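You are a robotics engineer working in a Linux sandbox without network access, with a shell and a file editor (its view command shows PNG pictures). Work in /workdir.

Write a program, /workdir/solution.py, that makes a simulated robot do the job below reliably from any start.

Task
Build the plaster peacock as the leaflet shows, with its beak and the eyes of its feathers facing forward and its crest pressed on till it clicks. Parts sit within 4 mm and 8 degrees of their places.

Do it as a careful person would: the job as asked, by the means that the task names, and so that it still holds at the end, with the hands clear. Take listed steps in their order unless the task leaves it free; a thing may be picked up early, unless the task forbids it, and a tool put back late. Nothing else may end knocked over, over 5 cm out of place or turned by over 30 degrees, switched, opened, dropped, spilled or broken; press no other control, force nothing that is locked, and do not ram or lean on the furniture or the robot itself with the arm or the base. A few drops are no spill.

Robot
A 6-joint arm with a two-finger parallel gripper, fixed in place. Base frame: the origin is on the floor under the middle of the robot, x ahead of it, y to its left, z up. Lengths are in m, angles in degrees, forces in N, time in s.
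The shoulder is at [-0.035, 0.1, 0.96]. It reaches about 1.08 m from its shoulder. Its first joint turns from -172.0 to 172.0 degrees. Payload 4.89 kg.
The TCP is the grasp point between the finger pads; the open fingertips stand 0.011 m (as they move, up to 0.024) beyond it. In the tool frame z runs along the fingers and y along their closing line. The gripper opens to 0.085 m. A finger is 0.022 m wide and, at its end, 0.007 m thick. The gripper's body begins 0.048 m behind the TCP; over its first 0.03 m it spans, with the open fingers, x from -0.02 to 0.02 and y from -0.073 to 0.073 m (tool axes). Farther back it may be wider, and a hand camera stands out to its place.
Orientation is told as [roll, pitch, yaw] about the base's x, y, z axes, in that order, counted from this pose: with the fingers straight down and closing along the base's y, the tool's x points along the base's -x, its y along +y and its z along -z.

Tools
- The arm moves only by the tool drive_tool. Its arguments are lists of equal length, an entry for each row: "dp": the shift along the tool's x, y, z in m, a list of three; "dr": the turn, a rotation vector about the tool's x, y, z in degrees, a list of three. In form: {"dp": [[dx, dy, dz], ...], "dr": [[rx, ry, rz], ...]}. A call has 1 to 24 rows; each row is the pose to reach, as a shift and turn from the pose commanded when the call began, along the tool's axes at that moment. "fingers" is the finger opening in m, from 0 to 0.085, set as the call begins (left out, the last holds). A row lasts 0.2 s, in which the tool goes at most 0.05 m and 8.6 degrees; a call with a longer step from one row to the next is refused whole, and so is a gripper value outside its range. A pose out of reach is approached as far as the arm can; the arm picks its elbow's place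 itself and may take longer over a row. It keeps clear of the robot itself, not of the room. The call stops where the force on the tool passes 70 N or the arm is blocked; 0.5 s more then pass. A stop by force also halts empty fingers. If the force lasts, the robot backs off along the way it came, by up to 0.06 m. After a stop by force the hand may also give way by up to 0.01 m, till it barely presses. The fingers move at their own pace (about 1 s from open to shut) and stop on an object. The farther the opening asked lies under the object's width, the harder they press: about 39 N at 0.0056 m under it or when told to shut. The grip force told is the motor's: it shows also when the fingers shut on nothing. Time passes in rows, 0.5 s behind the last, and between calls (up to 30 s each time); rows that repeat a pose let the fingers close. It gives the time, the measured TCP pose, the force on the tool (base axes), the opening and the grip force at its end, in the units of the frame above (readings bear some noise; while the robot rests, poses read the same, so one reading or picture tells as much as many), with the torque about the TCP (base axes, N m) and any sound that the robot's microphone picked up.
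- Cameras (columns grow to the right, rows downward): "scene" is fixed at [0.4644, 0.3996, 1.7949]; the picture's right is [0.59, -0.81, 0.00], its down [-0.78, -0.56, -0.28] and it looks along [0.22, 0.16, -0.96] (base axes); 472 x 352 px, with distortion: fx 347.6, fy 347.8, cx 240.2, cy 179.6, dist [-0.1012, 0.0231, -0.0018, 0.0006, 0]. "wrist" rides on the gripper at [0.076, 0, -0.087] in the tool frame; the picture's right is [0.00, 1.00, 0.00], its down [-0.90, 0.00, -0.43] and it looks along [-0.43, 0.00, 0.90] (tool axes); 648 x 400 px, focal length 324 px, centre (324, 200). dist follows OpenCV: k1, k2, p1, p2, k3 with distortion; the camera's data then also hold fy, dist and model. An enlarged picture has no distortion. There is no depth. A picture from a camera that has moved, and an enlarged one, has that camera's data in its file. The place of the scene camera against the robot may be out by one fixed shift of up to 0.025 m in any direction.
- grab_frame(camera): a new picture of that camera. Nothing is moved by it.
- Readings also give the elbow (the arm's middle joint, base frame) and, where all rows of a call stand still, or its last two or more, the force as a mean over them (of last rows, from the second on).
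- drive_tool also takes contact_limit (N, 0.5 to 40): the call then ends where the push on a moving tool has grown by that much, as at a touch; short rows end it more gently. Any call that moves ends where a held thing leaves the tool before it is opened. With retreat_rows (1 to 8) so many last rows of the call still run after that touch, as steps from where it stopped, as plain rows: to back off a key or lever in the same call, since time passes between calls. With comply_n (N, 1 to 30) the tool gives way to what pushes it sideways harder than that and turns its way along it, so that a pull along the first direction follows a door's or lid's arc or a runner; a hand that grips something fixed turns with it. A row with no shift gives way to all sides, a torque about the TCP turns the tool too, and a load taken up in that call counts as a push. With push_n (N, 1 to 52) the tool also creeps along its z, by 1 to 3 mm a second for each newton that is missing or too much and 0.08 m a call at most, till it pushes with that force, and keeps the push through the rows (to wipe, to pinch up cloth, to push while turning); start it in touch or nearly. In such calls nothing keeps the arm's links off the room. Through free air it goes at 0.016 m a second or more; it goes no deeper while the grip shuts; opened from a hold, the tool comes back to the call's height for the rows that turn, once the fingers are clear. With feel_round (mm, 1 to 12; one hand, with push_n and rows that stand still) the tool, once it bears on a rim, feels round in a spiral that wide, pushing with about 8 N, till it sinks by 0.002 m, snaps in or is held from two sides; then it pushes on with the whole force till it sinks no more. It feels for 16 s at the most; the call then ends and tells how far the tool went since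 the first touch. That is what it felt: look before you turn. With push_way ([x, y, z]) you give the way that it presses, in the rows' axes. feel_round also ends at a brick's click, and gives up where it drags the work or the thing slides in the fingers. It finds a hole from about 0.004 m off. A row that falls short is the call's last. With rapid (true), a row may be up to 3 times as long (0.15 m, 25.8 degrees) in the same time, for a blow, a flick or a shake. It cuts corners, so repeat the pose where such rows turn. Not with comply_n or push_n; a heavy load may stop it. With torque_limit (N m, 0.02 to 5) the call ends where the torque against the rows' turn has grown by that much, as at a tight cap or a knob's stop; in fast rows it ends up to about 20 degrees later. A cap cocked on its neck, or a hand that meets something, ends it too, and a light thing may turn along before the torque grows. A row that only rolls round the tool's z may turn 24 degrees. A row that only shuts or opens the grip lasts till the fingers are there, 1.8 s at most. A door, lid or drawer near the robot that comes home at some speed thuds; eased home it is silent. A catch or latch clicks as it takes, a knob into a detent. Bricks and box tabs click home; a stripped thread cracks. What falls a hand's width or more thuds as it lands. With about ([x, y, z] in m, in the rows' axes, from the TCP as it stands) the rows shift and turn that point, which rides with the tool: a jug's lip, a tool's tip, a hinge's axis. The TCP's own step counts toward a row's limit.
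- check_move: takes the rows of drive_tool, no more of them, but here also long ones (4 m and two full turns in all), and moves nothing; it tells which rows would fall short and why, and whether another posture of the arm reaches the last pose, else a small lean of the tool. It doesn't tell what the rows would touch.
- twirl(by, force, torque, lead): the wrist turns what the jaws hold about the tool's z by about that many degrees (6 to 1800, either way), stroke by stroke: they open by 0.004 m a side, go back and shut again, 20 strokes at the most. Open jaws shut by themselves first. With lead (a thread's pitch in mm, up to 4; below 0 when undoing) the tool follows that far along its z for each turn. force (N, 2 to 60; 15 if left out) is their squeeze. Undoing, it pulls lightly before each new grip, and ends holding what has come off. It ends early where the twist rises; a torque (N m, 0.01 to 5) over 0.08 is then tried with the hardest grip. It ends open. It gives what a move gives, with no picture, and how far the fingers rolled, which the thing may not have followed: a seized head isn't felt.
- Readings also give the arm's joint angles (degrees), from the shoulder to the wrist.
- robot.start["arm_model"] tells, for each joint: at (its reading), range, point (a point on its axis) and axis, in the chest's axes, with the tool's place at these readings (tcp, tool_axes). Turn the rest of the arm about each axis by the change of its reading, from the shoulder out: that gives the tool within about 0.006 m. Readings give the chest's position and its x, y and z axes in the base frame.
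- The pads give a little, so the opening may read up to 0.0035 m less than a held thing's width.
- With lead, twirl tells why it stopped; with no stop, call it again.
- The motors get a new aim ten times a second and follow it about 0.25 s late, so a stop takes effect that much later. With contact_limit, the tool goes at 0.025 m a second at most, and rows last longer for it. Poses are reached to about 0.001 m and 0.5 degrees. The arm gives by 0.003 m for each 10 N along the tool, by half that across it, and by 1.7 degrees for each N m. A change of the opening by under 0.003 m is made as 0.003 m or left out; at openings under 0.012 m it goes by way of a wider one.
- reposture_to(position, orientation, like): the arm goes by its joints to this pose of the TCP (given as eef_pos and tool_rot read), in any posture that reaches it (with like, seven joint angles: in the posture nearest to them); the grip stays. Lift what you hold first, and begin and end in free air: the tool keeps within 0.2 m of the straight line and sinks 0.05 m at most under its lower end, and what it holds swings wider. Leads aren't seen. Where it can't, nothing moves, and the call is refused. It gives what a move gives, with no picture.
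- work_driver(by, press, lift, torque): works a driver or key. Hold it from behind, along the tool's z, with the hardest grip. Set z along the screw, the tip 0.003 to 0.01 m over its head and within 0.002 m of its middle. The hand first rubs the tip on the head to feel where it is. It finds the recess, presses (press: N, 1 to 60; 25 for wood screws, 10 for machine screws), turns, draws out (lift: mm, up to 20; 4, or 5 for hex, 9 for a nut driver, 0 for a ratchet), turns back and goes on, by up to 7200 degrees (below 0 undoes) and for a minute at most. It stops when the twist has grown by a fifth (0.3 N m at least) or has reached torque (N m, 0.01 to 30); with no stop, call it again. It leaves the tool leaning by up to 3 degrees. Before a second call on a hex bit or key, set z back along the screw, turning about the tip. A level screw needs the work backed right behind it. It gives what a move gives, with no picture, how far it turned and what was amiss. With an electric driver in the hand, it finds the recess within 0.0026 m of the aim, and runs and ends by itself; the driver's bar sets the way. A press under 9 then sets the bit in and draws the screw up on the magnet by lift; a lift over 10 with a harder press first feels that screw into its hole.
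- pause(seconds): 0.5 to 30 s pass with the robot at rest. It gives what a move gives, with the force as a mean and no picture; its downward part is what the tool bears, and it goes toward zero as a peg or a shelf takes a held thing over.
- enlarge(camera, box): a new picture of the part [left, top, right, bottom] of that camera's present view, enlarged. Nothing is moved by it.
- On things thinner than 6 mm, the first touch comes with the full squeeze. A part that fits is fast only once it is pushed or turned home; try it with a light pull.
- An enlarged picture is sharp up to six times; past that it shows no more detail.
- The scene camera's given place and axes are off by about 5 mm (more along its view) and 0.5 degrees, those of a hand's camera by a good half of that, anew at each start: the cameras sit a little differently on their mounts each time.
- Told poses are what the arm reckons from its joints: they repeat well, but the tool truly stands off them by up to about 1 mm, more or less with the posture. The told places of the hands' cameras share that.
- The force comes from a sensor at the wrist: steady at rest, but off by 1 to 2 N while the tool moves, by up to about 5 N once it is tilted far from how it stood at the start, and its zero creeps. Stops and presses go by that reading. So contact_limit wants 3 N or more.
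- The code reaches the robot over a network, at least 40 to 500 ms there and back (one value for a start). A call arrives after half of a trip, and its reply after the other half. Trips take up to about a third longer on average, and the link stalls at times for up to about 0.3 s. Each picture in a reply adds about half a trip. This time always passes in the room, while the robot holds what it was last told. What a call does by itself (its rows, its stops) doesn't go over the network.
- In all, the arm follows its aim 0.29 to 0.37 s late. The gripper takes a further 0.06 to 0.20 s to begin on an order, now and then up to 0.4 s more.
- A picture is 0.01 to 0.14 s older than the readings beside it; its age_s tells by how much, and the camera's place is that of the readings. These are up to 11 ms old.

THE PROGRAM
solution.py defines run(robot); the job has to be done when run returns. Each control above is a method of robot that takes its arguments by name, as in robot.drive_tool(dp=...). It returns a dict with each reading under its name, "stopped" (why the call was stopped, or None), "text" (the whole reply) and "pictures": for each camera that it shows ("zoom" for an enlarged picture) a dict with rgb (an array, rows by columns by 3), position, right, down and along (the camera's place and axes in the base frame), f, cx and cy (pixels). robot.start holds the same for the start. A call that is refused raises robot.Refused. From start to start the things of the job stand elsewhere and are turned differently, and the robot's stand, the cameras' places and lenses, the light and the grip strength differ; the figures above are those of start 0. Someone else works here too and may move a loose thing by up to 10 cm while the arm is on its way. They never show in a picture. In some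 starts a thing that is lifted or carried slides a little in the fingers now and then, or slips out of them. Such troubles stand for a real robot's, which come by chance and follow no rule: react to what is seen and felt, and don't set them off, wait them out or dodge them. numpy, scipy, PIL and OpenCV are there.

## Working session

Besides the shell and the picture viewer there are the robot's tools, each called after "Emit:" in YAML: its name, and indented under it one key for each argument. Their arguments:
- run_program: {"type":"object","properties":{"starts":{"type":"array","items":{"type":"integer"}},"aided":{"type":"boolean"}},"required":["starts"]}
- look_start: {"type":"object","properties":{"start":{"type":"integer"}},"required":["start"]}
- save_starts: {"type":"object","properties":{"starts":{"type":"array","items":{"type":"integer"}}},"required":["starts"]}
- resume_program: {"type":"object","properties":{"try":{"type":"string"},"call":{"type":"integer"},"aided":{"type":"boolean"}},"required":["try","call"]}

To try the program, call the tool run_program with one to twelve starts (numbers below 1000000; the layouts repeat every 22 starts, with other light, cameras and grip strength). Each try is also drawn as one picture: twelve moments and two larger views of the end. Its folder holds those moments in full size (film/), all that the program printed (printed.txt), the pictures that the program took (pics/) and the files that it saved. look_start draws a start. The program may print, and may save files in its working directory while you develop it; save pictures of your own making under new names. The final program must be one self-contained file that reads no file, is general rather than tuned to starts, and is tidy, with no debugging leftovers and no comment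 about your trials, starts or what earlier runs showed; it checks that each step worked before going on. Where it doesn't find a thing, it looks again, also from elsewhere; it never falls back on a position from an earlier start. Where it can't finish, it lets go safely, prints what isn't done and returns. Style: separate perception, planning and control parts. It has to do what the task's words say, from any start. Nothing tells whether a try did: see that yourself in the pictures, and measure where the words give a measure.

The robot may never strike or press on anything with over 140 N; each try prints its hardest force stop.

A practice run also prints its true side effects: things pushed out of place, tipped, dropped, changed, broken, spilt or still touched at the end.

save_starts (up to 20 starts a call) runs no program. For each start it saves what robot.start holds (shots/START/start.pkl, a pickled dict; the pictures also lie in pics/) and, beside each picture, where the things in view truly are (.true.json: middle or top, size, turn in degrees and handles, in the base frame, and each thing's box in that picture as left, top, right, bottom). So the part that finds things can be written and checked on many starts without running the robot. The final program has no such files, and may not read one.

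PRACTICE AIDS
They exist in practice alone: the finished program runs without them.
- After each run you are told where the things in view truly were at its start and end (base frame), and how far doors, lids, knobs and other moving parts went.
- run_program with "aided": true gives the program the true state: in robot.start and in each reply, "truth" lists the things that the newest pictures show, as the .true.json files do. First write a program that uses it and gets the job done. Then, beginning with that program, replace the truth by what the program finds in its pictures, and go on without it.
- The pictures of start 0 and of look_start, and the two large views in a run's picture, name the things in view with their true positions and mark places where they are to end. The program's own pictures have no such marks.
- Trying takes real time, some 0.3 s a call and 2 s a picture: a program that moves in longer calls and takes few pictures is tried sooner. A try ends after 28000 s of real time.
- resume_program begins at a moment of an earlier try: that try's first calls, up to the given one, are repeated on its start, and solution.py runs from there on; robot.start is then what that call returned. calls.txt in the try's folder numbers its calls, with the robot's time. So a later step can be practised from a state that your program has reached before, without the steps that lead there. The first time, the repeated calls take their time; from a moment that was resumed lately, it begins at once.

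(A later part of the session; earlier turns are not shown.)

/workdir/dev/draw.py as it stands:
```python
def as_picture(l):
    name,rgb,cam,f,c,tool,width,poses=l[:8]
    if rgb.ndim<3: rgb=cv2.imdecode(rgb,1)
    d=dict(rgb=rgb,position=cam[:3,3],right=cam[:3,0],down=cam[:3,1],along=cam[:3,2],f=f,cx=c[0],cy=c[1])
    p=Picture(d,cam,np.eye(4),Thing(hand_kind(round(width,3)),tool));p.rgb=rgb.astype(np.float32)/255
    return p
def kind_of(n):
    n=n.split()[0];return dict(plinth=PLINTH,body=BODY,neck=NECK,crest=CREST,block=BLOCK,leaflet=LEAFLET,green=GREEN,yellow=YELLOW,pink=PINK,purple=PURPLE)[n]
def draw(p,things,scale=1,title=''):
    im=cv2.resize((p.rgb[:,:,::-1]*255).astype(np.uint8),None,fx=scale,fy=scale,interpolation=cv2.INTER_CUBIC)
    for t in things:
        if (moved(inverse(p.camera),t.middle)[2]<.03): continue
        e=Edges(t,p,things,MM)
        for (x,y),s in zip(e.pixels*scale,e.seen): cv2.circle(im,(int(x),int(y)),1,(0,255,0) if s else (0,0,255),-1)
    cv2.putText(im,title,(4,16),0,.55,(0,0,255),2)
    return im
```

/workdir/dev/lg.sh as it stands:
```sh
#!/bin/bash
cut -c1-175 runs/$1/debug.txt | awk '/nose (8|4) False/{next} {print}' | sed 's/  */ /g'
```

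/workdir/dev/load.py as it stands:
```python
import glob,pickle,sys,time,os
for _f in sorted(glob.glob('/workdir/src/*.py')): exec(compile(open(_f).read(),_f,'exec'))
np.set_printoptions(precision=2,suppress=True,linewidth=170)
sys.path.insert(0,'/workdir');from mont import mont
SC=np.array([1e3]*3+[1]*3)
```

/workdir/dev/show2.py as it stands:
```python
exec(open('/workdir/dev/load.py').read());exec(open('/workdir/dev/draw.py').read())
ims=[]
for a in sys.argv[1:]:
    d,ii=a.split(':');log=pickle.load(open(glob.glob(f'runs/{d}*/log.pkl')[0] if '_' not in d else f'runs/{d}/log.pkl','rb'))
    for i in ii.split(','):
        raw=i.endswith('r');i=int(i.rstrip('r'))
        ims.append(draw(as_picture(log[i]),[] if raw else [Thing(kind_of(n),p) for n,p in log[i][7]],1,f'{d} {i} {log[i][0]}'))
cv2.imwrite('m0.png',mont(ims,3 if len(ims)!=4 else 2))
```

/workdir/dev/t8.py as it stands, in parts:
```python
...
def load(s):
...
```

```bash
cd /workdir && cat dev/holds.py | head -40; python - <<'EOF'
import pickle
T=pickle.load(open('/workdir/runs/023_start141/truth.pkl','rb'))
print(len(T));t=T[119];print(type(t));print(t if not isinstance(t,dict) else {k:(v if not isinstance(v,(list,dict)) else str(v)[:1500]) for k,v in t.items()})
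EOF
grep -h "moved" runs/*/printed.txt | sort | uniq -c; ls runs | tr '\n' ' '; df -h /workdir | tail -1
```

```text
# extracts holds (grip + pictures + true poses) from aided runs into /tmp/holds/RUN.pkl
exec(open('/workdir/dev/load.py').read());exec(open('/workdir/dev/draw.py').read())
import re
os.makedirs('holds',exist_ok=True)
def true_pose(kind,tool,g,T):
    c=[x for x in T if kind.name in x['name'] and (kind.name!='feather' or kind.paint in x['name'])]
    start=tool@inverse(g.tool)
    if not c: return None
    x=min(c,key=lambda x:np.linalg.norm(x['centre']-moved(start,kind.centre)))
    piv=tool@g.touch;rest=inverse(piv)@start
    def pose(v): return piv@twist([v[0]*MM,v[1]*MM,v[2]*MM,v[3],v[4],0])@rest
    def res(v):
        p=pose(v);z=moved(p,kind.corners)[:,2]
        return np.r_[(moved(p,kind.centre)-x['centre']+(0,0,-.0005))/(.5*MM),(lean(p[:3,2])-x['tilt'])/.4,(np.array([z.min(),z.max()])-x["foot_top_z"]-.0005)/(1.5*MM),v/[6,1,8,.7,15]]
    best=min((least_squares(res,[0,0,0,0,s]) for s in(-6,-1,1,6)),key=lambda r:r.cost)
    return pose(best.x),best.x
for run in sys.argv[1:]:
    log=pickle.load(open(f'runs/{run}/log.pkl','rb'));TR=pickle.load(open(f'runs/{run}/truth.pkl','rb'));H=[];prev=''
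    for l in open(f'runs/{run}/debug.txt'):
        m=re.search(r'close_on (.*) cost .* tool \[(.*)\]',l)
        if m:
            k=kind_of(m[1]);tool=twist(np.array(m[2].split(),float)/SC)@turn('x',180)
            gi=min(range(len(grips_of(k))),key=lambda i:(lambda a,b:a*1e3+b)(*gap(grips_of(k)[i].tool,tool)));H.append((m[1],gi,[]))
        m=re.search(r'#\[(\d+)\] fit_held',l)
        if m:
            i=int(m[1]);g=grips_of(k)[gi];tp=true_pose(k,log[i][5],g,TR[i] or [])
            if tp: H[-1][2].append((i,log[i],tp[0],'nose 5 True' in prev,tp[1]))
        prev=l
    H=[h for h in H if h[2]];pickle.dump(H,open(f'holds/{run}.pkl','wb'))
    for n,gi,P in H:
        g=grips_of(kind_of(n))[gi]
        print(run[4:],n[:6],'ang %.0f spot %.0f'%(lean(-g.tool[:3,2]),g.touch[2,3]*1e3),' '.join('%d%s(%.0f %.0f %.0f)'%(p[0],'!'*p[3],p[4][0],p[4][2],p[4][4]) for p in P))
138
<class 'list'>
[{'name': 'peacock plinth', 'centre': [0.465, 0.604, 0.788], 'size': [0.211, 0.156, 0.096], 'yaw': -173.0, 'tilt': 0, 'foot_top_z': [0.74, 0.836]}, {'name': 'peacock body', 'centre': [0.465, 0.614, 0.819], 'size': [0.05, 0.074, 0.043], 'yaw': -172.0, 'tilt': 1, 'foot_top_z': [0.797, 0.841]}, {'name': 'peacock neck', 'centre': [0.458, 0.488, 0.784], 'size': [0.021, 0.033, 0.089], 'yaw': -100.0, 'tilt': 0, 'foot_top_z': [0.74, 0.829]}, {'name': 'green tail feather', 'centre': [0.384, 0.552, 0.821], 'size': [0.041, 0.008, 0.12], 'yaw': -173.0, 'tilt': 63, 'foot_top_z': [0.775, 0.867]}, {'name': 'yellow tail feather', 'centre': [0.534, 0.57, 0.848], 'size': [0.041, 0.008, 0.12], 'yaw': -173.0, 'tilt': 43, 'foot_top_z': [0.79, 0.906]}, {'name': 'pink tail feather', 'centre': [0.505, 0.566, 0.866], 'size': [0.041, 0.008, 0.12], 'yaw': -173.0, 'tilt': 23, 'foot_top_z': [0.802, 0.929]}, {'name': 'purple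 tail feather', 'centre': [0.469, 0.562, 0.872], 'size': [0.041, 0.008, 0.12], 'yaw': -174.0, 'tilt': 0, 'foot_top_z': [0.812, 0.932]}, {'name': 'pink tail feather', 'centre': [0.434, 0.558, 0.866], 'size': [0.041, 0.008, 0.12], 'yaw': -173.0, 'tilt': 23, 'foot_top_z': [0.802, 0.929]}, {'name': 'yellow tail feather', 'centre': [0.405, 0.555, 0.848], 'size': [0.041, 0.008, 0.12], 'yaw': -173.0, 'tilt': 43, 'foot_top_z': [0.79, 0.906]}, {'name': 'green tail feather', 'centre': [0.555, 0.573, 0.821], 'size': [0.041, 0.008, 0.12], 'yaw': -174.0, 'tilt': 63, 'foot_top_z': [0.775, 0.867]}, {'name': 'peacock crest', 'centre': [0.518, 0.427, 0.749], 'size': [0.019, 0.019, 0.019], 'yaw': -168.0, 'tilt': 0, 'foot_top_z': [0.74, 0.759]}, {'name': 'drying block', 'centre': [0.288, 0.752, 0.755], 'size': [0.24, 0.07, 0.03], 'yaw': -21.0, 'tilt': 0, 'foot_top_z': [0.74, 0.77]}, {'name': 'drying block', 'centre': [0.746, 0.517, 0.755], 'size': [0.24, 0.07, 0.03], 'yaw': -18.0, 'tilt': 0, 'foot_top_z': [0.74, 0.77]}, {'name': 'leaflet', 'centre': [0.739, 0.884, 0.873], 'size': [0.42, 0.193, 0.265], 'yaw': -40.0, 'tilt': 0, 'foot_top_z': [0.74, 1.005]}]
      1 The neck has been moved.
003_start20 004_start20 005_start3 006_start3 007_start3 008_start0 008_start11 008_start13 008_start14 008_start16 008_start17 008_start19 008_start2 008_start21 008_start5 008_start7 008_start8 009_start8 010_start8 011_start8 012_start8 013_start2 014_start2 015_start0 015_start1 015_start2 015_start3 016_start10 016_start11 016_start12 016_start4 016_start5 016_start6 016_start7 016_start8 016_start9 017_start13 017_start14 017_start15 017_start16 017_start17 017_start18 017_start19 017_start20 017_start21 018_start0 018_start3 019_start0 019_start3 020_start3 020_start6 021_start3 022_start110 022_start111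 022_start118 022_start124 023_start134 023_start139 023_start140 023_start141 023_start146 023_start150 024_start150 025_start150 026_start150 027_start150 028_start118 029_start110 030_start118 031_start150 /dev/vda        252G  4.0G   78G   5% /
```

```bash
cd /workdir && cat > dev/jumps.py <<'EOF'
import pickle,sys,glob,numpy as np
for d in sum((sorted(glob.glob(f'/workdir/runs/{a}*')) for a in sys.argv[1:]),[]):
    try: T=pickle.load(open(d+'/truth.pkl','rb'));L=pickle.load(open(d+'/log.pkl','rb'))
    except Exception: continue
    last={};out=[]
    for i,t in enumerate(T):
        for x in t or []:
            n=x['name']
            if 'feather' in n or 'block' in n: continue
            c=np.array(x['centre'])
            if n in last and np.linalg.norm(c-last[n][1])>.003:
                near=min(np.linalg.norm(L[j][5][:3,3]-p) for j in (i,last[n][0]) for p in (c,last[n][1]))
                if near>.05 or 'plinth' in n: out.append(f"{n.split()[-1]} #{last[n][0]}-{i} {np.round((c-last[n][1])*1e3)} near {near:.2f}")
            last[n]=(i,c)
    print(d[14:],out)
EOF
python dev/jumps.py 02; cat runs/023_start140/printed.txt; dev/lg.sh 023_start140 | tail -42
```

```text
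020_start3 []
020_start6 []
021_start3 []
022_start110 ['plinth #22-23 [-31. -29.   0.] near 0.10']
022_start111 ['plinth #21-22 [-37. -47.   0.] near 0.10', 'plinth #45-46 [-10. -18.   0.] near 0.10']
022_start118 []
022_start124 ['plinth #22-23 [  15. -134.    0.] near 0.06']
023_start134 ['plinth #22-23 [ -2. -29.   0.] near 0.10']
023_start139 ['plinth #30-31 [-119.  -30.    0.] near 0.10']
023_start140 []
023_start141 ['plinth #20-21 [79. 56.  0.] near 0.10', 'plinth #44-45 [-133. -105.    0.] near 0.10']
023_start146 ['plinth #20-21 [ 3. -3.  0.] near 0.06']
023_start150 ['plinth #26-27 [-72. -45.   0.] near 0.10']
The neck has been moved.
Trouble: the crest is not where it was.
The peacock is built.
1224 c397 #[127, 128] fit_seated green feather 0.99/155 [ 0.9 0.7 0.8 0. -2.9 -1. ] TRUE [-0.4 -0.2 0.6] tilt 63/63.0
1225 c397 #[127, 128] fit_seated green feather 0.99/354 [ 0.1 0.2 0.8 -0. -2.8 0.6] TRUE [ 0.7 -0. -1. ] tilt 63/62.7
1225 c397 #[127, 128] fit_seated green feather 0.99/157 [ 0.2 -0.5 0.7 -0.1 2.7 0.4] TRUE [-0.9 0.8 -0.9] tilt 63/62.6
1225 c397 #[127, 128] fit_seated body 0.97/118 [ 0.1 0. -0.6 0.7 0.2 -1.5] TRUE [0.1 0.4 0.3] tilt 0/0.8
1225 c397 #[127, 128] fit_seated body 0.74/129 [-0.1 -0. -0.8 -0.4 -0.1 -1.3] TRUE [-0.2 -0.2 0.5] tilt 0/0.4
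1225 c397 #[127, 128] fit_seated purple feather 0.99/401 [ 0.3 -0.4 0.6 -0.2 0.1 1. ] TRUE [ 0.3 1. -0.3] tilt 0/0.3
1225 c397 #[127, 128] fit_seated purple feather 0.98/193 [-0.4 0.5 0.5 0.3 -0.1 0.9] TRUE [-0.3 -0.4 -0.3] tilt 0/0.3
1226 c397 #[127, 128] fit_seated neck 0.72/140 [ 0.1 0.9 -0.1 -0.2 -0. -1.2] TRUE [0.7 0.7 0.5] tilt 0/0.6
1226 c397 #[127, 128] fit_seated neck 0.29/146 [-0.7 3.8 -2.2 2.5 1.5 2.7] TRUE [-5.1 4. 2.7] tilt 0/3.0
1226 c397 #[127, 128] fit_seated neck 0.42/130 [-0.2 1.9 0.5 0.9 0.1 1.8] TRUE [-0.3 9.3 -0.1] tilt 0/0.3
1226 c397 #[127, 128] fit_seated neck 0.31/148 [-0.9 3.6 -0.5 2.9 0.7 -0.1] TRUE [4.8 5.4 1.1] tilt 0/2.9
1227 c397 #[127, 128] fit_seated crest 0.90/83 [-0.5 -0.2 2.6 -0.2 -1. 0. ] TRUE [-0.3 0.4 -0.6] tilt 0/0.5
1243 c403 #[129, 130, 131] on_table block 0.99/331 [-2.3 0.8 0.3 -0. 0. 0.1] 
1243 c403 #[129, 130, 131] on_table block 1.00/348 [-0.7 -0.2 -0.1 -0. -0. 0. ] 
1243 c403 missing [] blocks 2 corr [ 0.5 -0.1 -0. 0.1 0.1 -0.1]
1260 c408 nose press 5 touched; short by [ 0.2 0.5 -7.2 -0.3 0.1 -0.3] F [ 0. -1.6 -0.6]
1268 c409 nose press 14 touched; short by [ 0.1 0.1 -11.7 0. 0.2 -0.3] F [ 1. -1.1 0.2]
1277 c410 SAYS ['heard: snap']
1277 c410 nose press 20 touched; short by [ 0.4 0.2 -13.7 -0.3 -0.1 0.1] F [ 0.3 -1.5 -0.1]
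1294 c417 #[132, 133] on_table plinth 0.87/290 [-0.1 0.2 0.1 -0.2 0.1 -0.1] TRUE [0.8 0. 0.3] tilt 0/0.2
1294 c417 #[132, 133] fit_seated pink feather 0.96/399 [ 0.3 0. 0.9 0.2 -2.7 0.6] TRUE [0.7 0. 0.2] tilt 23/22.7
1294 c417 #[132, 133] fit_seated pink feather 0.93/189 [-0.4 0. 0.8 -0.2 2.8 0.5] TRUE [-0.6 0.6 0.2] tilt 23/22.7
1294 c417 #[132, 133] fit_seated pink feather 0.97/395 [-0.7 -0.5 1. 0.1 3. -0.5] TRUE [0.2 0.5 0.5] tilt 23/23.1
1294 c417 #[132, 133] fit_seated pink feather 0.95/188 [ 0.6 0.4 1.1 -0.2 -2.9 -0.8] TRUE [-0.3 0. 0.4] tilt 23/23.0
1295 c417 #[132, 133] fit_seated yellow feather 0.98/380 [-0.3 0.2 0.9 0.4 -2.4 1. ] TRUE [ 1.4 0. -0.7] tilt 43/42.3
1295 c417 #[132, 133] fit_seated yellow feather 0.96/171 [ 0.2 -0.3 0.8 -0.3 2.5 1.3] TRUE [-1.5 0.8 -0.6] tilt 43/42.4
1295 c417 #[132, 133] fit_seated yellow feather 0.99/377 [-0.5 -0.7 1.1 0. 2.9 -0.6] TRUE [0.1 0.2 0.5] tilt 43/42.9
1295 c417 #[132, 133] fit_seated yellow feather 0.98/169 [ 0.6 0.8 1. 0.2 -3. -1.7] TRUE [-0.1 0.5 0.5] tilt 43/43.0
1296 c417 #[132, 133] fit_seated green feather 1.00/354 [-0.7 -0.5 1. 0. 3. -0.6] TRUE [0.1 0.4 0.6] tilt 63/63.1
1296 c417 #[132, 133] fit_seated green feather 0.99/157 [ 0.8 0.5 0.9 -0. -3. -0.6] TRUE [-0.2 0.2 0.7] tilt 63/63.0
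1296 c417 #[132, 133] fit_seated green feather 1.00/354 [ 0. 0.3 0.9 0.2 -2.7 0.7] TRUE [ 0.9 -0.5 -1.1] tilt 63/62.6
1296 c417 #[132, 133] fit_seated green feather 1.00/155 [ 0. -0.4 0.9 -0.2 2.7 0.4] TRUE [-1. 1.2 -1.1] tilt 63/62.6
1296 c417 #[132, 133] fit_seated body 0.96/118 [ 0.3 0.1 -0.7 1. -0.1 -1.5] TRUE [0.2 0.1 0.5] tilt 0/0.9
1297 c417 #[132, 133] fit_seated body 0.73/129 [-0.1 -0.1 -0.9 -0.5 -0.3 -1.3] TRUE [-0.3 0. 0.7] tilt 0/0.5
1297 c417 #[132, 133] fit_seated purple feather 0.99/402 [ 0.3 -0.4 0.8 0. 0.1 1.1] TRUE [ 0.4 0.7 -0.4] tilt 0/0.2
1297 c417 #[132, 133] fit_seated purple feather 0.97/193 [-0.3 0.4 0.7 -0. -0.1 1. ] TRUE [-0.3 -0.1 -0.3] tilt 0/0.2
1297 c417 #[132, 133] fit_seated neck 0.91/112 [ 0.2 1.3 0.3 -0.2 0.2 -0.5] TRUE [0.7 0.1 0.2] tilt 0/0.7
1297 c417 #[132, 133] fit_seated neck 0.33/123 [-0.4 3.6 -2.5 3. 1.2 1.4] TRUE [-5.2 4. 3.2] tilt 0/3.0
1298 c417 #[132, 133] fit_seated neck 0.47/100 [-0.4 2.9 1.3 2. -0.2 2.5] TRUE [-0.3 9.2 -0.8] tilt 0/1.2
1298 c417 #[132, 133] fit_seated neck 0.34/129 [-1. 3.1 3.4 1.2 1.1 -0.9] TRUE [ 4.7 4.9 -2.7] tilt 0/2.3
1298 c417 #[132, 133] fit_seated crest 0.88/82 [-0.1 -0.3 0.9 0.4 -0.4 0. ] TRUE [ 0.7 0.1 -0.2] tilt 0/0.9
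1306 c418 END
```

```bash
cd /workdir && dev/lg.sh 023_start140 | grep -v '#\[[0-9]*, ' | awk '/TAKE body/{f=1} f' | head -90
```

```text
 649 c228 TAKE body 1 [466.5 479. 761.3]
 665 c235 #[79] on_table body 0.88/128 [ 0.2 -0.3 0.6 0.5 0.1 -0.4] TRUE [-0. 1.5 -0.7] tilt 0/0.5
 674 c239 close_on body cost 0.12 tool [ 0. -3.4 31.4 15.7 15.7 -89. ] w 49.6/50.7 sq 17
 682 c241 #[80] fit_held body 0.82/137 [ 0.3 -1.5 1. -0.5 -0.3 0.2] TRUE [ 0.1 1.7 -0.7] tilt 0/0.2
 682 c241 PUT body 1
 697 c244 #[82] fit_held body 0.87/136 [ 1.5 1.8 -1. -1. -2.8 0.6] TRUE [-0.3 0.6 -0.7] tilt 2/3.1
 697 c244 #[81] on_table plinth 0.96/126 [-0.4 0.1 0.3 -0. 0.1 -0.3] TRUE [ 0.8 -0.1 0. ] tilt 0/0.1
 705 c246 #[83] fit_held body 0.80/136 [-0.1 0.1 -0. 0. 0.1 0. ] TRUE [-0.3 0.4 -0.5] tilt 1/0.1
 705 c246 #[83] on_table plinth 0.96/45 [ 0.4 -0.5 0.6 0.2 -0. -0.4] TRUE [ 0.4 0.5 -0.2] tilt 0/0.2
 714 c248 nose 5 True off [-0.8 -0. 11. -0.2 0.1 0.1] F [ 0.7 -0.6 0.2] sq 18
 720 c250 #[84] fit_held body 0.81/135 [ 0. 0.7 0.7 -0.7 -0.1 0. ] TRUE [-0.2 -0.8 0.7] tilt 2/0.8
 720 c250 #[84] on_table plinth 0.95/44 [-0.3 0. 0.5 0.1 0. -0.1] TRUE [ 0.7 0.5 -0.2] tilt 0/0.1
 733 c252 nose 5 True off [ 1.1 -0.3 -0.9 -0. -0.1 0.4] F [ 2. -1. -1.9] sq 17
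 738 c253 nose 7 False off [ 1.1 -0.2 -1. 0. -0.2 0.3] F [ 1.9 -1.8 2.8] sq 18
 747 c256 #[85] fit_seated body 0.96/127 [ 1. -0.7 -0.9 0.6 -0.7 -0.2] TRUE [-0.2 1.2 0.2] tilt 0/1.0
 751 c256 TAKE neck 1 [801.4 482.5 748.4]
 782 c264 #[89] on_table neck 0.85/151 [-0.1 0.1 -0.8 0.2 -0.4 0.1] TRUE [-0.1 0.1 0.1] tilt 91/90.8
 789 c268 close_on neck cost 3.50 tool [ -18.9 2.3 37.5 -121.5 11.7 121.5] w 22.4/22.1 sq 17
 796 c270 #[90] fit_held neck 0.91/138 [-0.1 -0.9 0.4 -1.1 0.2 1.4] TRUE [ 0.1 0.2 -0.4] tilt 91/91.1
 796 c270 PUT neck 1
 822 c275 #[92] fit_held neck 0.91/142 [ 0.4 -0.2 0.1 -0.3 -0.2 0.8] TRUE [ 0.6 0.7 -0.6] tilt 92/91.3
 832 c277 nose set_down 3 touched; short by [ 0.2 -0.1 -8.4 0.1 -0.2 -0.2] F [-0.3 -0.5 -1.2]
 837 c279 TAKE neck 1 [813.4 221.8 748.4]
 847 c283 #[94] on_table neck 0.92/160 [-0.1 -0.2 1.1 -0.8 0.1 0. ] TRUE [-0.6 0.1 -0.8] tilt 91/91.5
 856 c287 close_on neck cost 1.94 tool [-18.8 0.9 47.6 -71.8 6.9 154. ] w 18.4/19.4 sq 17
 863 c289 #[95] fit_held neck 0.95/82 [-0.2 -3. -0.8 -4.6 0.1 0.5] TRUE [ 0.3 0.3 -1. ] tilt 91/90.8
 863 c289 PUT neck 1
 888 c294 #[97] fit_held neck 0.67/87 [ 3.7 -0.5 -0.1 -0.6 -3.3 -0.1] TRUE [-0.1 0.1 0.4] tilt 0/3.1
 898 c296 nose set_down 3 touched; short by [-6.4 0.6 -5.7 -0.2 -0. 0.3] F [ 2.4 -1.3 1.4]
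 903 c298 TAKE neck 1 [822. 172. 783.8]
 914 c302 #99 recognise neck 0.93 at [870.1 171.7 748.8] yaw 100 up -0.02
 927 c305 #[101] on_table neck 0.86/155 [-0.1 0.1 -0.3 0.1 -0.2 0.1] TRUE [-0.2 0.5 0.3] tilt 91/91.1
 935 c309 close_on neck cost 3.10 tool [ -19.7 2.8 28. -110.1 10.6 131.2] w 22.1/22.4 sq 17
 942 c311 #[102] fit_held neck 0.78/136 [-0.9 -2.1 1.3 -4.1 1. 1.4] TRUE [ 1.2 -0.3 0.6] tilt 91/91.5
 942 c311 PUT neck 1
 966 c314 #[104] fit_held neck 0.91/137 [ 1.8 -0.6 0.3 -0.5 -1.3 0.7] TRUE [ 0.8 0.7 -0.3] tilt 91/90.1
 975 c316 nose set_down 3 touched; short by [ 1.9 -0.8 -8. 0.1 -0.1 -0. ] F [ 0. -1.3 0.3]
 981 c318 TAKE neck 1 [833.4 209.8 748.4]
 991 c322 #[106] on_table neck 0.94/160 [-0.1 -0.8 0.6 -0.7 0. 0. ] TRUE [-0.5 0.7 -0.3] tilt 91/91.4
 998 c326 close_on neck cost 1.94 tool [-18.8 0.9 47.6 -71.8 6.9 154. ] w 19.2/19.4 sq 17
1004 c328 #[107] fit_held neck 0.97/96 [-1.2 -3.9 0.1 -6.3 0.6 0.8] TRUE [ 0.3 0.5 -1.2] tilt 91/90.7
1004 c328 PUT neck 1
1028 c333 #[109] fit_held neck 0.61/93 [ 3.7 -0.5 -0. -0.5 -3.1 -0.3] TRUE [0.1 0.3 0. ] tilt 0/3.1
1037 c335 nose set_down 3 touched; short by [-6. 1.1 -5.9 0.1 -0.4 0.2] F [ 2. -1.4 0.3]
1042 c337 TAKE neck 1 [834. 172. 783.8]
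1052 c341 #[111] on_table neck 0.92/131 [-2. 0.8 0.1 0. -0. 0.1] TRUE [ 0. -0.8 0.1] tilt 0/0.0
1060 c345 close_on neck cost 0.00 tool [ 0. -1. 78. -0. 0. -90.] w 17.6/17.4 sq 17
1065 c347 #[112] fit_held neck 0.95/132 [-0.2 -0.3 0.7 0.2 0.4 0.2] TRUE [-0.8 -0. -0.6] tilt 0/0.3
1065 c347 PUT neck 1
1080 c351 #[114] fit_held neck 0.79/112 [ 0.3 -0.5 0.3 -0.2 -0.2 -0. ] TRUE [-0.5 0.7 -0.8] tilt 1/1.1
1080 c351 #[113] fit_seated body 0.90/60 [ 0.4 -0.1 -1.7 0.4 -0.2 0.2] TRUE [0.3 0.5 1. ] tilt 0/0.6
1086 c353 #[115] fit_held neck 0.71/99 [-0.2 0.3 0.8 0.8 0.1 0.3] TRUE [ 0.6 0.9 -1.3] tilt 1/1.4
1086 c353 #[115] fit_seated body 0.80/60 [ 0.8 0.2 -2.1 0.4 -0.4 -1. ] TRUE [-0.1 0.2 1.5] tilt 0/0.6
1097 c355 nose 5 True off [ 0.5 -0.2 3. -0.2 -0.2 0. ] F [ 0.9 -0.6 -1.3] sq 17
1101 c356 nose 7 True off [ 0.5 -0.2 3. -0.2 -0.2 0. ] F [ 1.1 -0.7 -0.9] sq 17
1107 c359 #[116] fit_seated neck 0.96/55 [ 0. -0. 3.5 0.3 0.5 -0.2] TRUE [ 0. 0.7 -2.1] tilt 0/0.8
1110 c359 TAKE crest 1 [742. 266.6 749.1]
1131 c366 #[119] on_table crest 0.98/144 [-0.9 -0.2 0. 0. -0. -0. ] TRUE [-0.1 -0.4 -0.1] tilt 0/0.0
1139 c370 close_on crest cost 0.10 tool [ 0.2 0. 31. -0. -0. 90. ] w 18.4/17.6 sq 16
1144 c372 #[120] fit_held crest 0.93/139 [ 0.1 -0.6 1.1 -0.6 -0.7 -0. ] TRUE [ 0.4 -0.7 -0.2] tilt 1/0.9
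1144 c372 PUT crest 1
1168 c378 #[122] fit_held crest 0.89/140 [ 0. 0.4 0.3 0.6 -0.1 -0. ] TRUE [ 0.2 -0.1 -0.7] tilt 1/1.2
1168 c378 #[121] fit_seated neck 0.92/60 [-0.4 0.1 1.6 -1.2 0.7 0.9] TRUE [ 0.2 -0.5 -0.2] tilt 0/0.8
1175 c380 #[123] fit_held crest 0.79/148 [ 0. 0.1 0.2 0. -0.1 -0. ] TRUE [ 0.2 -0.4 -1.3] tilt 0/0.5
1175 c380 #[123] fit_seated neck 0.88/52 [ 0.2 0.3 1. -0.7 0.2 -0.5] TRUE [ 0.1 -0.4 0.4] tilt 0/0.2
1185 c382 nose 5 True off [-0.2 0.1 3. 0.1 0.1 -0.1] F [ 1. 0.3 -0.9] sq 17
1191 c383 nose 7 True off [-0.4 0.4 3. 0.1 0.1 -0.1] F [ 1.6 0.3 -0.5] sq 17
1196 c386 #[124] fit_seated crest 0.22/148 [ 0.1 -0.7 11.3 -0.5 -1.4 0. ] TRUE [-0.3 0.4 -9.3] tilt 0/1.6
1196 c386 TROUBLE the crest is not where it was
1196 c386 STOCK
1243 c403 missing [] blocks 2 corr [ 0.5 -0.1 -0. 0.1 0.1 -0.1]
1260 c408 nose press 5 touched; short by [ 0.2 0.5 -7.2 -0.3 0.1 -0.3] F [ 0. -1.6 -0.6]
1268 c409 nose press 14 touched; short by [ 0.1 0.1 -11.7 0. 0.2 -0.3] F [ 1. -1.1 0.2]
1277 c410 SAYS ['heard: snap']
1277 c410 nose press 20 touched; short by [ 0.4 0.2 -13.7 -0.3 -0.1 0.1] F [ 0.3 -1.5 -0.1]
1306 c418 END
```

```bash
cd /workdir && python dev/show2.py 023_start140:95,97,109,116,124,124r
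```

```text
(no output)
```

View /workdir/m0.png

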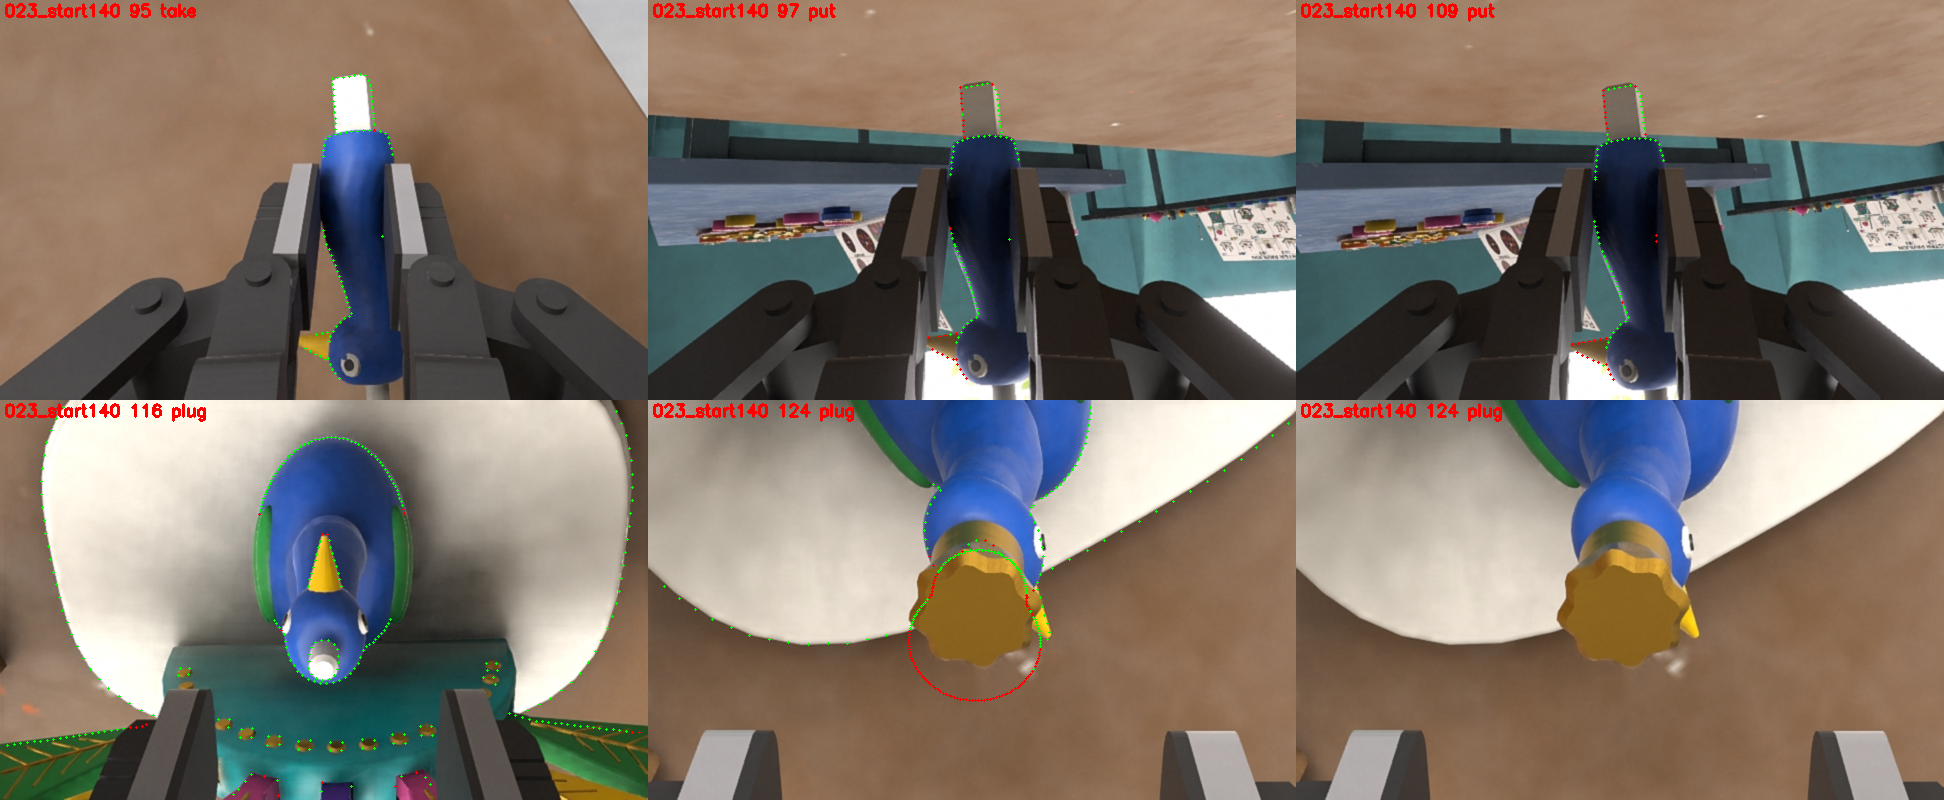

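```bash
cd /workdir && dev/lg.sh 023_start134 | head -120 | cut -c1-150
```

```text
 0 c0 STOCK
 12 c6 #0 recognise plinth 0.72 at [542.9 674.6 782.8] yaw -56 up 1.00
 13 c6 #[0, 1, 2] on_table leaflet 0.47/354 [-9.8 -4.1 -0. 0. 0.1 -3. ] 
 82 c35 missing [] blocks 2 corr [ 0.7 0.6 -6.6 -0.4 -0.1 0.3]
 90 c35 SLIDE [545.3 679.5 739.8 0. 0. -55.4] [545.3 649.5 739.8 0. 0. -35.4]
 105 c39 #[22] on_table plinth 0.81/204 [-0.1 -0.1 0.1 -0. -0.2 0.1] TRUE [-0.4 0.1 0.1] tilt 0/0.2
 112 c43 close_on plinth cost 0.00 tool [ 0. 41.8 80. -0. 0. -180. ] w 22.1/22.4 sq 20
 130 c51 #[23, 24] on_table plinth 0.60/371 [-1. -0.3 0.5 0.1 0.1 -0.1] TRUE [-0.3 0.4 -0.3] tilt 0/0.1
 143 c58 #25 recognise plinth 0.72 at [543.9 652.3 787.3] yaw -36 up 1.00
 153 c62 #[28, 29] on_table plinth 0.60/372 [-1.4 0.6 0.3 0.2 0.1 -0.3] TRUE [-0.4 0.4 -0.1] tilt 0/0.2
 154 c62 TAKE green feather 2 [362.1 854.3 809.7]
 164 c66 #[30] on_table block 0.85/102 [ 0. -1.1 -0. 0. 0. -0.1] TRUE [-0.6 0.4 0.2] tilt 0/0.0
 166 c67 #[31] fit_seated green feather 1.00/35 [-0. -0.3 0. -0.2 -0. -0.1] TRUE [-1. 0.7 0.2] tilt 0/0.1
 174 c71 close_on green feather cost 0.27 tool [ 0. -0.3 94. -0. 30. 0. ] w 8.2/8.7 sq 32
 180 c73 #[32] fit_held green feather 0.91/88 [-0. -0.7 0. -0.1 0. -0. ] TRUE [-0.9 1.2 0.3] tilt 0/0.2
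 180 c73 PUT green feather 2
 197 c78 #[34] fit_held green feather 0.93/107 [-1.4 0.1 0.2 0. 0.7 0.2] TRUE [0.3 0.8 0.3] tilt 60/58.9
 197 c78 #[33] on_table plinth 0.67/133 [ 0.8 -0.3 0. 0. 0.1 -0.3] TRUE [-1.2 0.5 0.2] tilt 0/0.1
 202 c80 #[35] fit_held green feather 0.92/107 [ 0.1 0.1 -0. 0. -0.1 -0.4] TRUE [-0.2 0.7 0.9] tilt 61/60.0
 202 c80 #[35] on_table plinth 0.61/95 [ 0.1 0.1 0. 0. 0.1 -0.1] TRUE [-1.3 0.4 0.2] tilt 0/0.1
 217 c83 nose 5 True off [-0.3 -0. 0.4 -0. -0. 0. ] F [-2.1 0. -0.1] sq 32
 220 c84 nose 7 False off [-0.3 0.3 0.2 0.1 0.2 -0. ] F [-3.2 -0.8 5.1] sq 32
 226 c87 #[36] fit_seated green feather 1.00/83 [ 0. -0.1 0.2 -0.1 0. 0.5] TRUE [-2.5 0.8 0.2] tilt 63/59.9
 227 c87 TAKE green feather 1 [336.2 908.5 809.8]
 235 c91 #[37] on_table block 0.97/119 [ 0.5 0.2 -0. -0. -0. 0. ] TRUE [-1. 0.2 0.3] tilt 0/0.0
 236 c92 #[38] fit_seated green feather 0.96/75 [ 0. -0.4 0. -0.1 -0. 0. ] TRUE [-0.5 0.9 0.3] tilt 0/0.1
 244 c96 close_on green feather cost 0.22 tool [ 4.1 -0.3 105.3 -0. 20. 0. ] w 8.2/8.7 sq 31
 250 c98 #[39] fit_held green feather 0.89/83 [-0.8 -0.4 0.1 0. 0.4 -0.1] TRUE [0.1 0.3 0.3] tilt 0/0.4
 250 c98 PUT green feather 1
 267 c102 #[41] fit_held green feather 0.98/82 [ 0. -0.1 -0. 0. -0. 0.3] TRUE [0.3 0.5 0.2] tilt 0/0.4
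 267 c102 #[40] on_table block 0.94/131 [-0.8 0. -0. -0. -0.1 -0.1] TRUE [0.2 1.3 0.2] tilt 0/0.1
 272 c104 #[42] fit_held green feather 0.98/81 [ 0.2 0. -0. 0. -0.1 0.1] TRUE [-0.3 0.4 0.9] tilt 1/0.3
 272 c104 #[42] on_table block 0.92/51 [-0.4 -0.2 -0. 0. -0. 0.4] TRUE [0.6 1.5 0.2] tilt 0/0.0
 284 c106 nose 5 True off [-0.6 -0.3 0.2 -0.2 0.2 0. ] F [ 0.3 -0.1 0.5] sq 30
 288 c107 nose 7 False off [-0.6 -0.3 0.1 -0.2 0.2 0. ] F [0.9 0.1 5.3] sq 30
 294 c110 #[43] fit_seated green feather 0.97/61 [-0. 0.7 0.1 6.4 0.2 0.3] TRUE [-0.2 0.2 0.6] tilt 7/6.4
 294 c110 TAKE green feather 1 [707.7 569.1 809.4]
 307 c115 #[44] on_table block 0.51/127 [ 0.6 2.2 0. -0.1 -0. -0.5] TRUE [ 0. -0.7 0.2] tilt 0/0.1
 309 c116 #[45] fit_seated green feather 0.94/49 [0. 0.5 0.2 6.5 0. 0.4] TRUE [ 3.1 -0. 0.5] tilt 7/6.5
 317 c120 close_on green feather cost 0.10 tool [ 0. -0.3 106. -0. 0. -180. ] w 8.2/8.7 sq 30
 323 c122 #[46] fit_held green feather 0.84/57 [ 3.2 -0.4 0.1 -0.2 -1.6 0.1] TRUE [ 2.2 -0.3 0. ] tilt 7/6.9
 323 c122 PUT green feather 1
 341 c126 #[48] fit_held green feather 0.75/57 [-0. 0.1 -0. 0. 0. 0.4] TRUE [1.5 0.6 0.2] tilt 2/0.3
 341 c126 #[47] on_table block 0.94/127 [ 0.4 -1.3 -0. 0. 0. -0.1] TRUE [-0.4 0.6 0.3] tilt 0/0.0
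 346 c128 #[49] fit_held green feather 0.82/57 [ 0.1 0. 0. 0. -0.1 -0.1] TRUE [1.7 0.4 0.2] tilt 2/0.2
 346 c128 #[49] on_table block 0.92/49 [-0.1 -0.5 -0.1 0. -0.2 0.6] TRUE [-0.2 1.2 0.3] tilt 0/0.2
 355 c130 nose 5 True off [ 0.2 -0.1 0.6 -0.1 0.2 -0.1] F [ 0.8 -0.3 1.4] sq 30
 359 c131 nose 7 False off [ 0.1 0.3 0.5 -0.1 0.1 -0.1] F [ 0.1 -0.7 7.7] sq 30
 365 c134 #[50] fit_seated green feather 0.27/49 [ 0. 0.4 0.5 0.1 -0. 0.6] TRUE [10.9 -0.2 -0. ] tilt 11/0.0
 365 c134 TROUBLE the green feather is not where it was
 365 c134 STOCK
 375 c139 #[51, 52] on_table plinth 0.63/350 [-0.6 0.2 0.5 0. 0. 0. ] TRUE [ 0.1 0.9 -0.3] tilt 0/0.1
 385 c143 #[53, 54] on_table plinth 0.96/294 [ 0. 0.5 -0.1 -0.1 0. -0.3] TRUE [0.1 0.3 0.3] tilt 0/0.1
 385 c143 #[53, 54] fit_seated green feather 0.99/413 [ 1.1 -0.8 1.1 0.1 -3. 0.9] TRUE [ 0. 0.4 -0.9] tilt 63/63.0
 385 c143 #[53, 54] fit_seated green feather 0.98/209 [-1.2 0.9 1. -0.1 2.9 1. ] TRUE [ 0.2 0. -0.8] tilt 63/62.9
 419 c159 #[55, 65, 67] on_table block 0.94/236 [-1.2 0.7 0.2 0. 0.1 0. ] 
 419 c159 #[55, 65, 67] on_table block 0.97/253 [ 0.2 -0.2 0.1 0. 0.1 -0.2] 
 419 c159 missing [] blocks 2 corr [ 0.7 0.6 -6.6 -0.4 -0.1 0.3]
 419 c159 TAKE green feather 1 [710.8 562.5 809.9]
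 430 c163 #[68] on_table block 0.42/134 [-0.2 2.2 0.1 -0.1 -0.1 -0.6] TRUE [-0.3 -0.9 0.1] tilt 0/0.2
 430 c163 TROUBLE the block is not where it was
 430 c163 STOCK
 444 c169 #[69, 70] on_table plinth 0.61/351 [ 0.4 0. -0.2 -0. -0. 0.2] TRUE [-0.3 0.3 0.5] tilt 0/0.0
 454 c173 #[71, 72] on_table plinth 0.94/295 [-0.3 -0.1 -0.2 -0.1 0.1 -0. ] TRUE [-0. 0.3 0.4] tilt 0/0.1
 454 c173 #[71, 72] fit_seated green feather 0.99/412 [-0. 0.5 1. 0.4 -2.7 0.8] TRUE [ 0.9 -0.4 -0.7] tilt 63/62.6
 454 c173 #[71, 72] fit_seated green feather 0.98/209 [ 0.2 -0.7 0.7 -0.4 2.6 0.6] TRUE [-1.1 1.2 -0.5] tilt 63/62.6
 488 c189 #[73, 83, 85] on_table block 0.85/235 [ 0.2 0.4 0.1 0. 0. -0. ] 
 488 c189 #[73, 83, 85] on_table block 0.98/242 [ 0.6 0.2 0. 0. 0.1 -0.1] 
 488 c189 missing [] blocks 2 corr [ 0.7 0.6 -6.6 -0.4 -0.1 0.3]
 488 c189 TAKE green feather 1 [711.4 562.1 809.9]
 498 c193 #[86] on_table block 0.51/135 [-0.9 2.5 -0. -0.1 -0.1 -0. ] TRUE [-0.2 -1.4 0.2] tilt 0/0.1
 499 c194 #[87] fit_seated green feather 0.61/49 [-0.1 1.5 0. 0.7 0. 1.9] TRUE [-7.6 -0.1 0.4] tilt 11/0.8
 507 c198 close_on green feather cost 0.10 tool [ 0. -0.3 106. -0. 0. -180. ] w 8.2/8.7 sq 30
 514 c200 #[88] fit_held green feather 0.68/41 [ 3.6 -3.6 0.5 -1.5 -2.2 -3.2] TRUE [-9.7 1.6 -0.3] tilt 11/2.7
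 514 c200 PUT green feather 1
 531 c204 #[90] fit_held green feather 0.62/45 [ 0. 0.2 0.1 0.4 -0.4 -1.6] TRUE [-9.1 1.9 0. ] tilt 9/0.6
 531 c204 #[89] on_table block 0.91/135 [-0. -2. -0. 0.1 -0.1 -0.1] TRUE [-0.5 -0.3 0.2] tilt 0/0.1
 536 c206 #[91] fit_held green feather 0.70/44 [-0.5 0. 0. 0.1 0.1 -0.5] TRUE [-8.2 1.7 -0.4] tilt 8/0.3
 536 c206 #[91] on_table block 0.91/43 [-0.2 -0.2 -0.1 0. -0.2 0.8] TRUE [-0.3 -0. 0.3] tilt 0/0.2
 547 c208 nose 5 True off [ 1.2 -0.8 0.8 -0.3 -0.3 0. ] F [ 0.8 -1.2 1.1] sq 30
 551 c209 nose 7 True off [ 1.1 -1. 0.8 -0.4 -0.4 0. ] F [ 0.9 -0.5 1.2] sq 29
 556 c212 #[92] fit_seated green feather 0.53/49 [-0. 0.4 0.8 -0.1 -0. 2.2] TRUE [-8.4 1.2 -0.2] tilt 10/0.3
 556 c212 TAKE green feather 1 [710.3 562.9 810.2]
 562 c215 #[93] on_table block 0.98/129 [ 0.3 -1. -0.2 -0. 0. -0.1] TRUE [-0.7 0.9 0.4] tilt 0/0.0
 564 c216 #[94] fit_seated green feather 0.84/89 [-0.1 1.9 0.8 1. 0. 3.5] TRUE [-7.5 1.5 -0.4] tilt 10/1.0
 572 c220 close_on green feather cost 0.57 tool [ -7.7 -0.3 103.2 61.6 0. -169.1] w 8.2/8.7 sq 30
 577 c222 #[95] fit_held green feather 0.91/86 [ 2.2 0.2 0.3 0.1 -1.1 0.7] TRUE [-9. 0.2 -0.6] tilt 10/1.6
 577 c222 PUT green feather 1
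 592 c226 #[97] fit_held green feather 0.93/86 [ 0.1 -0.2 0. -0.1 -0.1 -0. ] TRUE [-8.4 0.3 -0.4] tilt 51/59.9
 592 c226 #[96] on_table plinth 0.57/113 [-0.6 0.1 -0.1 -0.1 0. 0.2] TRUE [0.6 0.3 0.3] tilt 0/0.1
 598 c228 #[98] fit_held green feather 0.94/86 [-0.2 0. -0. -0. 0.1 0.1] TRUE [-8.6 -0.6 -1. ] tilt 51/60.2
 598 c228 #[98] on_table plinth 0.54/93 [ 0.1 0.1 -0.2 -0.1 0.1 0.1] TRUE [0.5 0.1 0.4] tilt 0/0.1
 606 c230 nose 5 True off [ 0.4 -0.6 13.5 -0.3 -0.1 0.1] F [0.5 0.1 1.6] sq 30
 611 c231 nose 7 True off [ 0. 0.3 12.4 -0.1 -0. 0.2] F [-0. 0.8 -1.1] sq 29
 618 c234 #[99] fit_seated green feather 0.97/94 [-0. 0.6 12.3 -0.2 0. 0.4] TRUE [ 3.6 0. -4.9] tilt 65/60.1
 618 c234 TAKE yellow feather 2 [748.9 448.6 809.6]
 627 c238 #[100] on_table block 1.00/77 [-0.1 0.4 0. -0. 0. -0. ] TRUE [-0.6 0.5 0.2] tilt 0/0.0
 628 c239 #[101] fit_seated yellow feather 0.98/60 [-0. 0. -0. -0.1 0. 0.1] TRUE [-0.9 1. 0.2] tilt 0/0.1
 636 c243 close_on yellow feather cost 0.03 tool [ 0. -0.3 94. -0. 10. 0. ] w 8.2/8.7 sq 30
 644 c245 #[102] fit_held yellow feather 0.98/88 [-1.6 -0.4 0.1 0. 0.8 -0.1] TRUE [-0.9 0.7 0.5] tilt 0/0.7
 644 c245 PUT yellow feather 2
 664 c250 #[104] fit_held yellow feather 0.97/88 [-0. -0.1 0. -0. 0. 0. ] TRUE [0.3 0.5 0.7] tilt 41/40.0
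 664 c250 #[103] on_table plinth 0.66/229 [ 0.8 -0.4 -0.1 -0. -0. -0.1] TRUE [-1. -0.1 0.3] tilt 0/0.1
 669 c252 #[105] fit_held yellow feather 0.95/88 [ 0.3 0. -0. -0. -0.1 -0.1] TRUE [-0.1 0.3 0. ] tilt 41/40.2
 669 c252 #[105] on_table plinth 0.63/99 [-0.1 -0.1 -0. -0. -0.1 0.1] TRUE [-0.9 0.1 0.2] tilt 0/0.1
 686 c255 nose 5 True off [-0.2 0.1 0.3 -0.1 0. 0.2] F [-2.1 0.3 0.1] sq 30
 690 c256 nose 7 False off [-0.1 -0.1 0.2 -0. 0.1 0.2] F [-2.6 0. 5. ] sq 30
 698 c259 #[106] fit_seated yellow feather 1.00/66 [ 0. 0.1 0.2 0. -0. 0. ] TRUE [-2.6 0.2 0.9] tilt 43/40.1
 698 c259 TAKE yellow feather 1 [386.6 800.1 809.8]
 713 c264 #[107] on_table block 1.00/109 [-0.2 -0.2 -0.1 0. 0.1 -0.1] TRUE [ 0.2 -0.7 0.3] tilt 0/0.1
 714 c265 #[108] fit_seated yellow feather 0.96/50 [-0. -0.9 0. -0.5 0. 0.1] TRUE [0.1 0.2 0.4] tilt 0/0.5
 723 c269 close_on yellow feather cost 0.00 tool [ 0. -0.3 94. -0. 0. -180. ] w 8.2/8.7 sq 30
 730 c271 #[109] fit_held yellow feather 0.92/79 [ 1.1 -0.1 0. 0.1 -0.6 -0.4] TRUE [0.3 0.3 0.6] tilt 1/0.8
 730 c271 PUT yellow feather 1
 750 c276 #[112] fit_held yellow feather 0.97/79 [ 0.1 -0.1 0. -0.1 -0.1 0.4] TRUE [-0.1 0.1 0.8] tilt 0/0.4
 750 c276 #[110] on_table block 0.91/68 [ 0.4 -0.3 -0. 0. 0. -0. ] TRUE [-0.2 -0.3 0.2] tilt 0/0.0
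 755 c278 #[113] fit_held yellow feather 1.00/79 [-0.2 0. -0. 0. 0.1 0. ] TRUE [-0.4 0.3 0.9] tilt 1/0.3
 755 c278 #[113] on_table block 1.00/36 [ 0.6 0. -0. -0. 0. 0.1] TRUE [-0.8 -0.4 0.2] tilt 0/0.0
 767 c281 nose 5 True off [ 0. 0.3 0.1 -0.1 -0.1 -0. ] F [ 0.1 -0.7 1.4] sq 30
 771 c282 nose 7 False off [ 0. 0.1 0.1 -0.2 -0.1 -0. ] F [-0.4 -0.1 6.4] sq 30
```

```bash
cd /workdir && python dev/show2.py 023_start134:40,42r,43r,44,45r,50r,68,86r,93; python - <<'EOF'
import pickle
T=pickle.load(open('/workdir/runs/023_start134/truth.pkl','rb'))
for i in (0,40,42,43,44,45,46,50,68,92):
    print(i,[(x['name'][:6],x['centre'],x['yaw'],x['tilt'],x['foot_top_z']) for x in T[i] if x['centre'][0]>.68 and ('green' in x['name'] or 'block' in x['name'])])
EOF
```

```text
0 []
40 [('green ', [0.711, 0.562, 0.856], -161.0, 0, [0.796, 0.917]), ('drying', [0.741, 0.478, 0.755], -71.0, 0, [0.74, 0.77])]
42 [('green ', [0.711, 0.563, 0.837], -162.0, 1, [0.776, 0.897]), ('drying', [0.741, 0.478, 0.755], -71.0, 0, [0.74, 0.77])]
43 [('green ', [0.708, 0.569, 0.81], -161.0, 7, [0.75, 0.87]), ('drying', [0.741, 0.478, 0.755], -71.0, 0, [0.74, 0.77])]
44 [('green ', [0.708, 0.569, 0.81], -161.0, 7, [0.75, 0.87]), ('drying', [0.741, 0.478, 0.755], -71.0, 0, [0.74, 0.77])]
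45 [('green ', [0.708, 0.569, 0.81], -161.0, 7, [0.75, 0.87]), ('drying', [0.741, 0.478, 0.755], -71.0, 0, [0.74, 0.77])]
46 [('green ', [0.706, 0.574, 0.855], -161.0, 7, [0.795, 0.915]), ('drying', [0.741, 0.478, 0.755], -71.0, 0, [0.74, 0.77])]
50 [('green ', [0.721, 0.566, 0.81], 19.0, 11, [0.746, 0.873]), ('drying', [0.741, 0.478, 0.755], -71.0, 0, [0.74, 0.77])]
68 [('green ', [0.721, 0.566, 0.81], 19.0, 11, [0.746, 0.873]), ('drying', [0.741, 0.478, 0.755], -71.0, 0, [0.74, 0.77])]
92 [('green ', [0.702, 0.561, 0.81], -156.0, 10, [0.747, 0.873]), ('drying', [0.74, 0.478, 0.755], -71.0, 0, [0.74, 0.77])]
```

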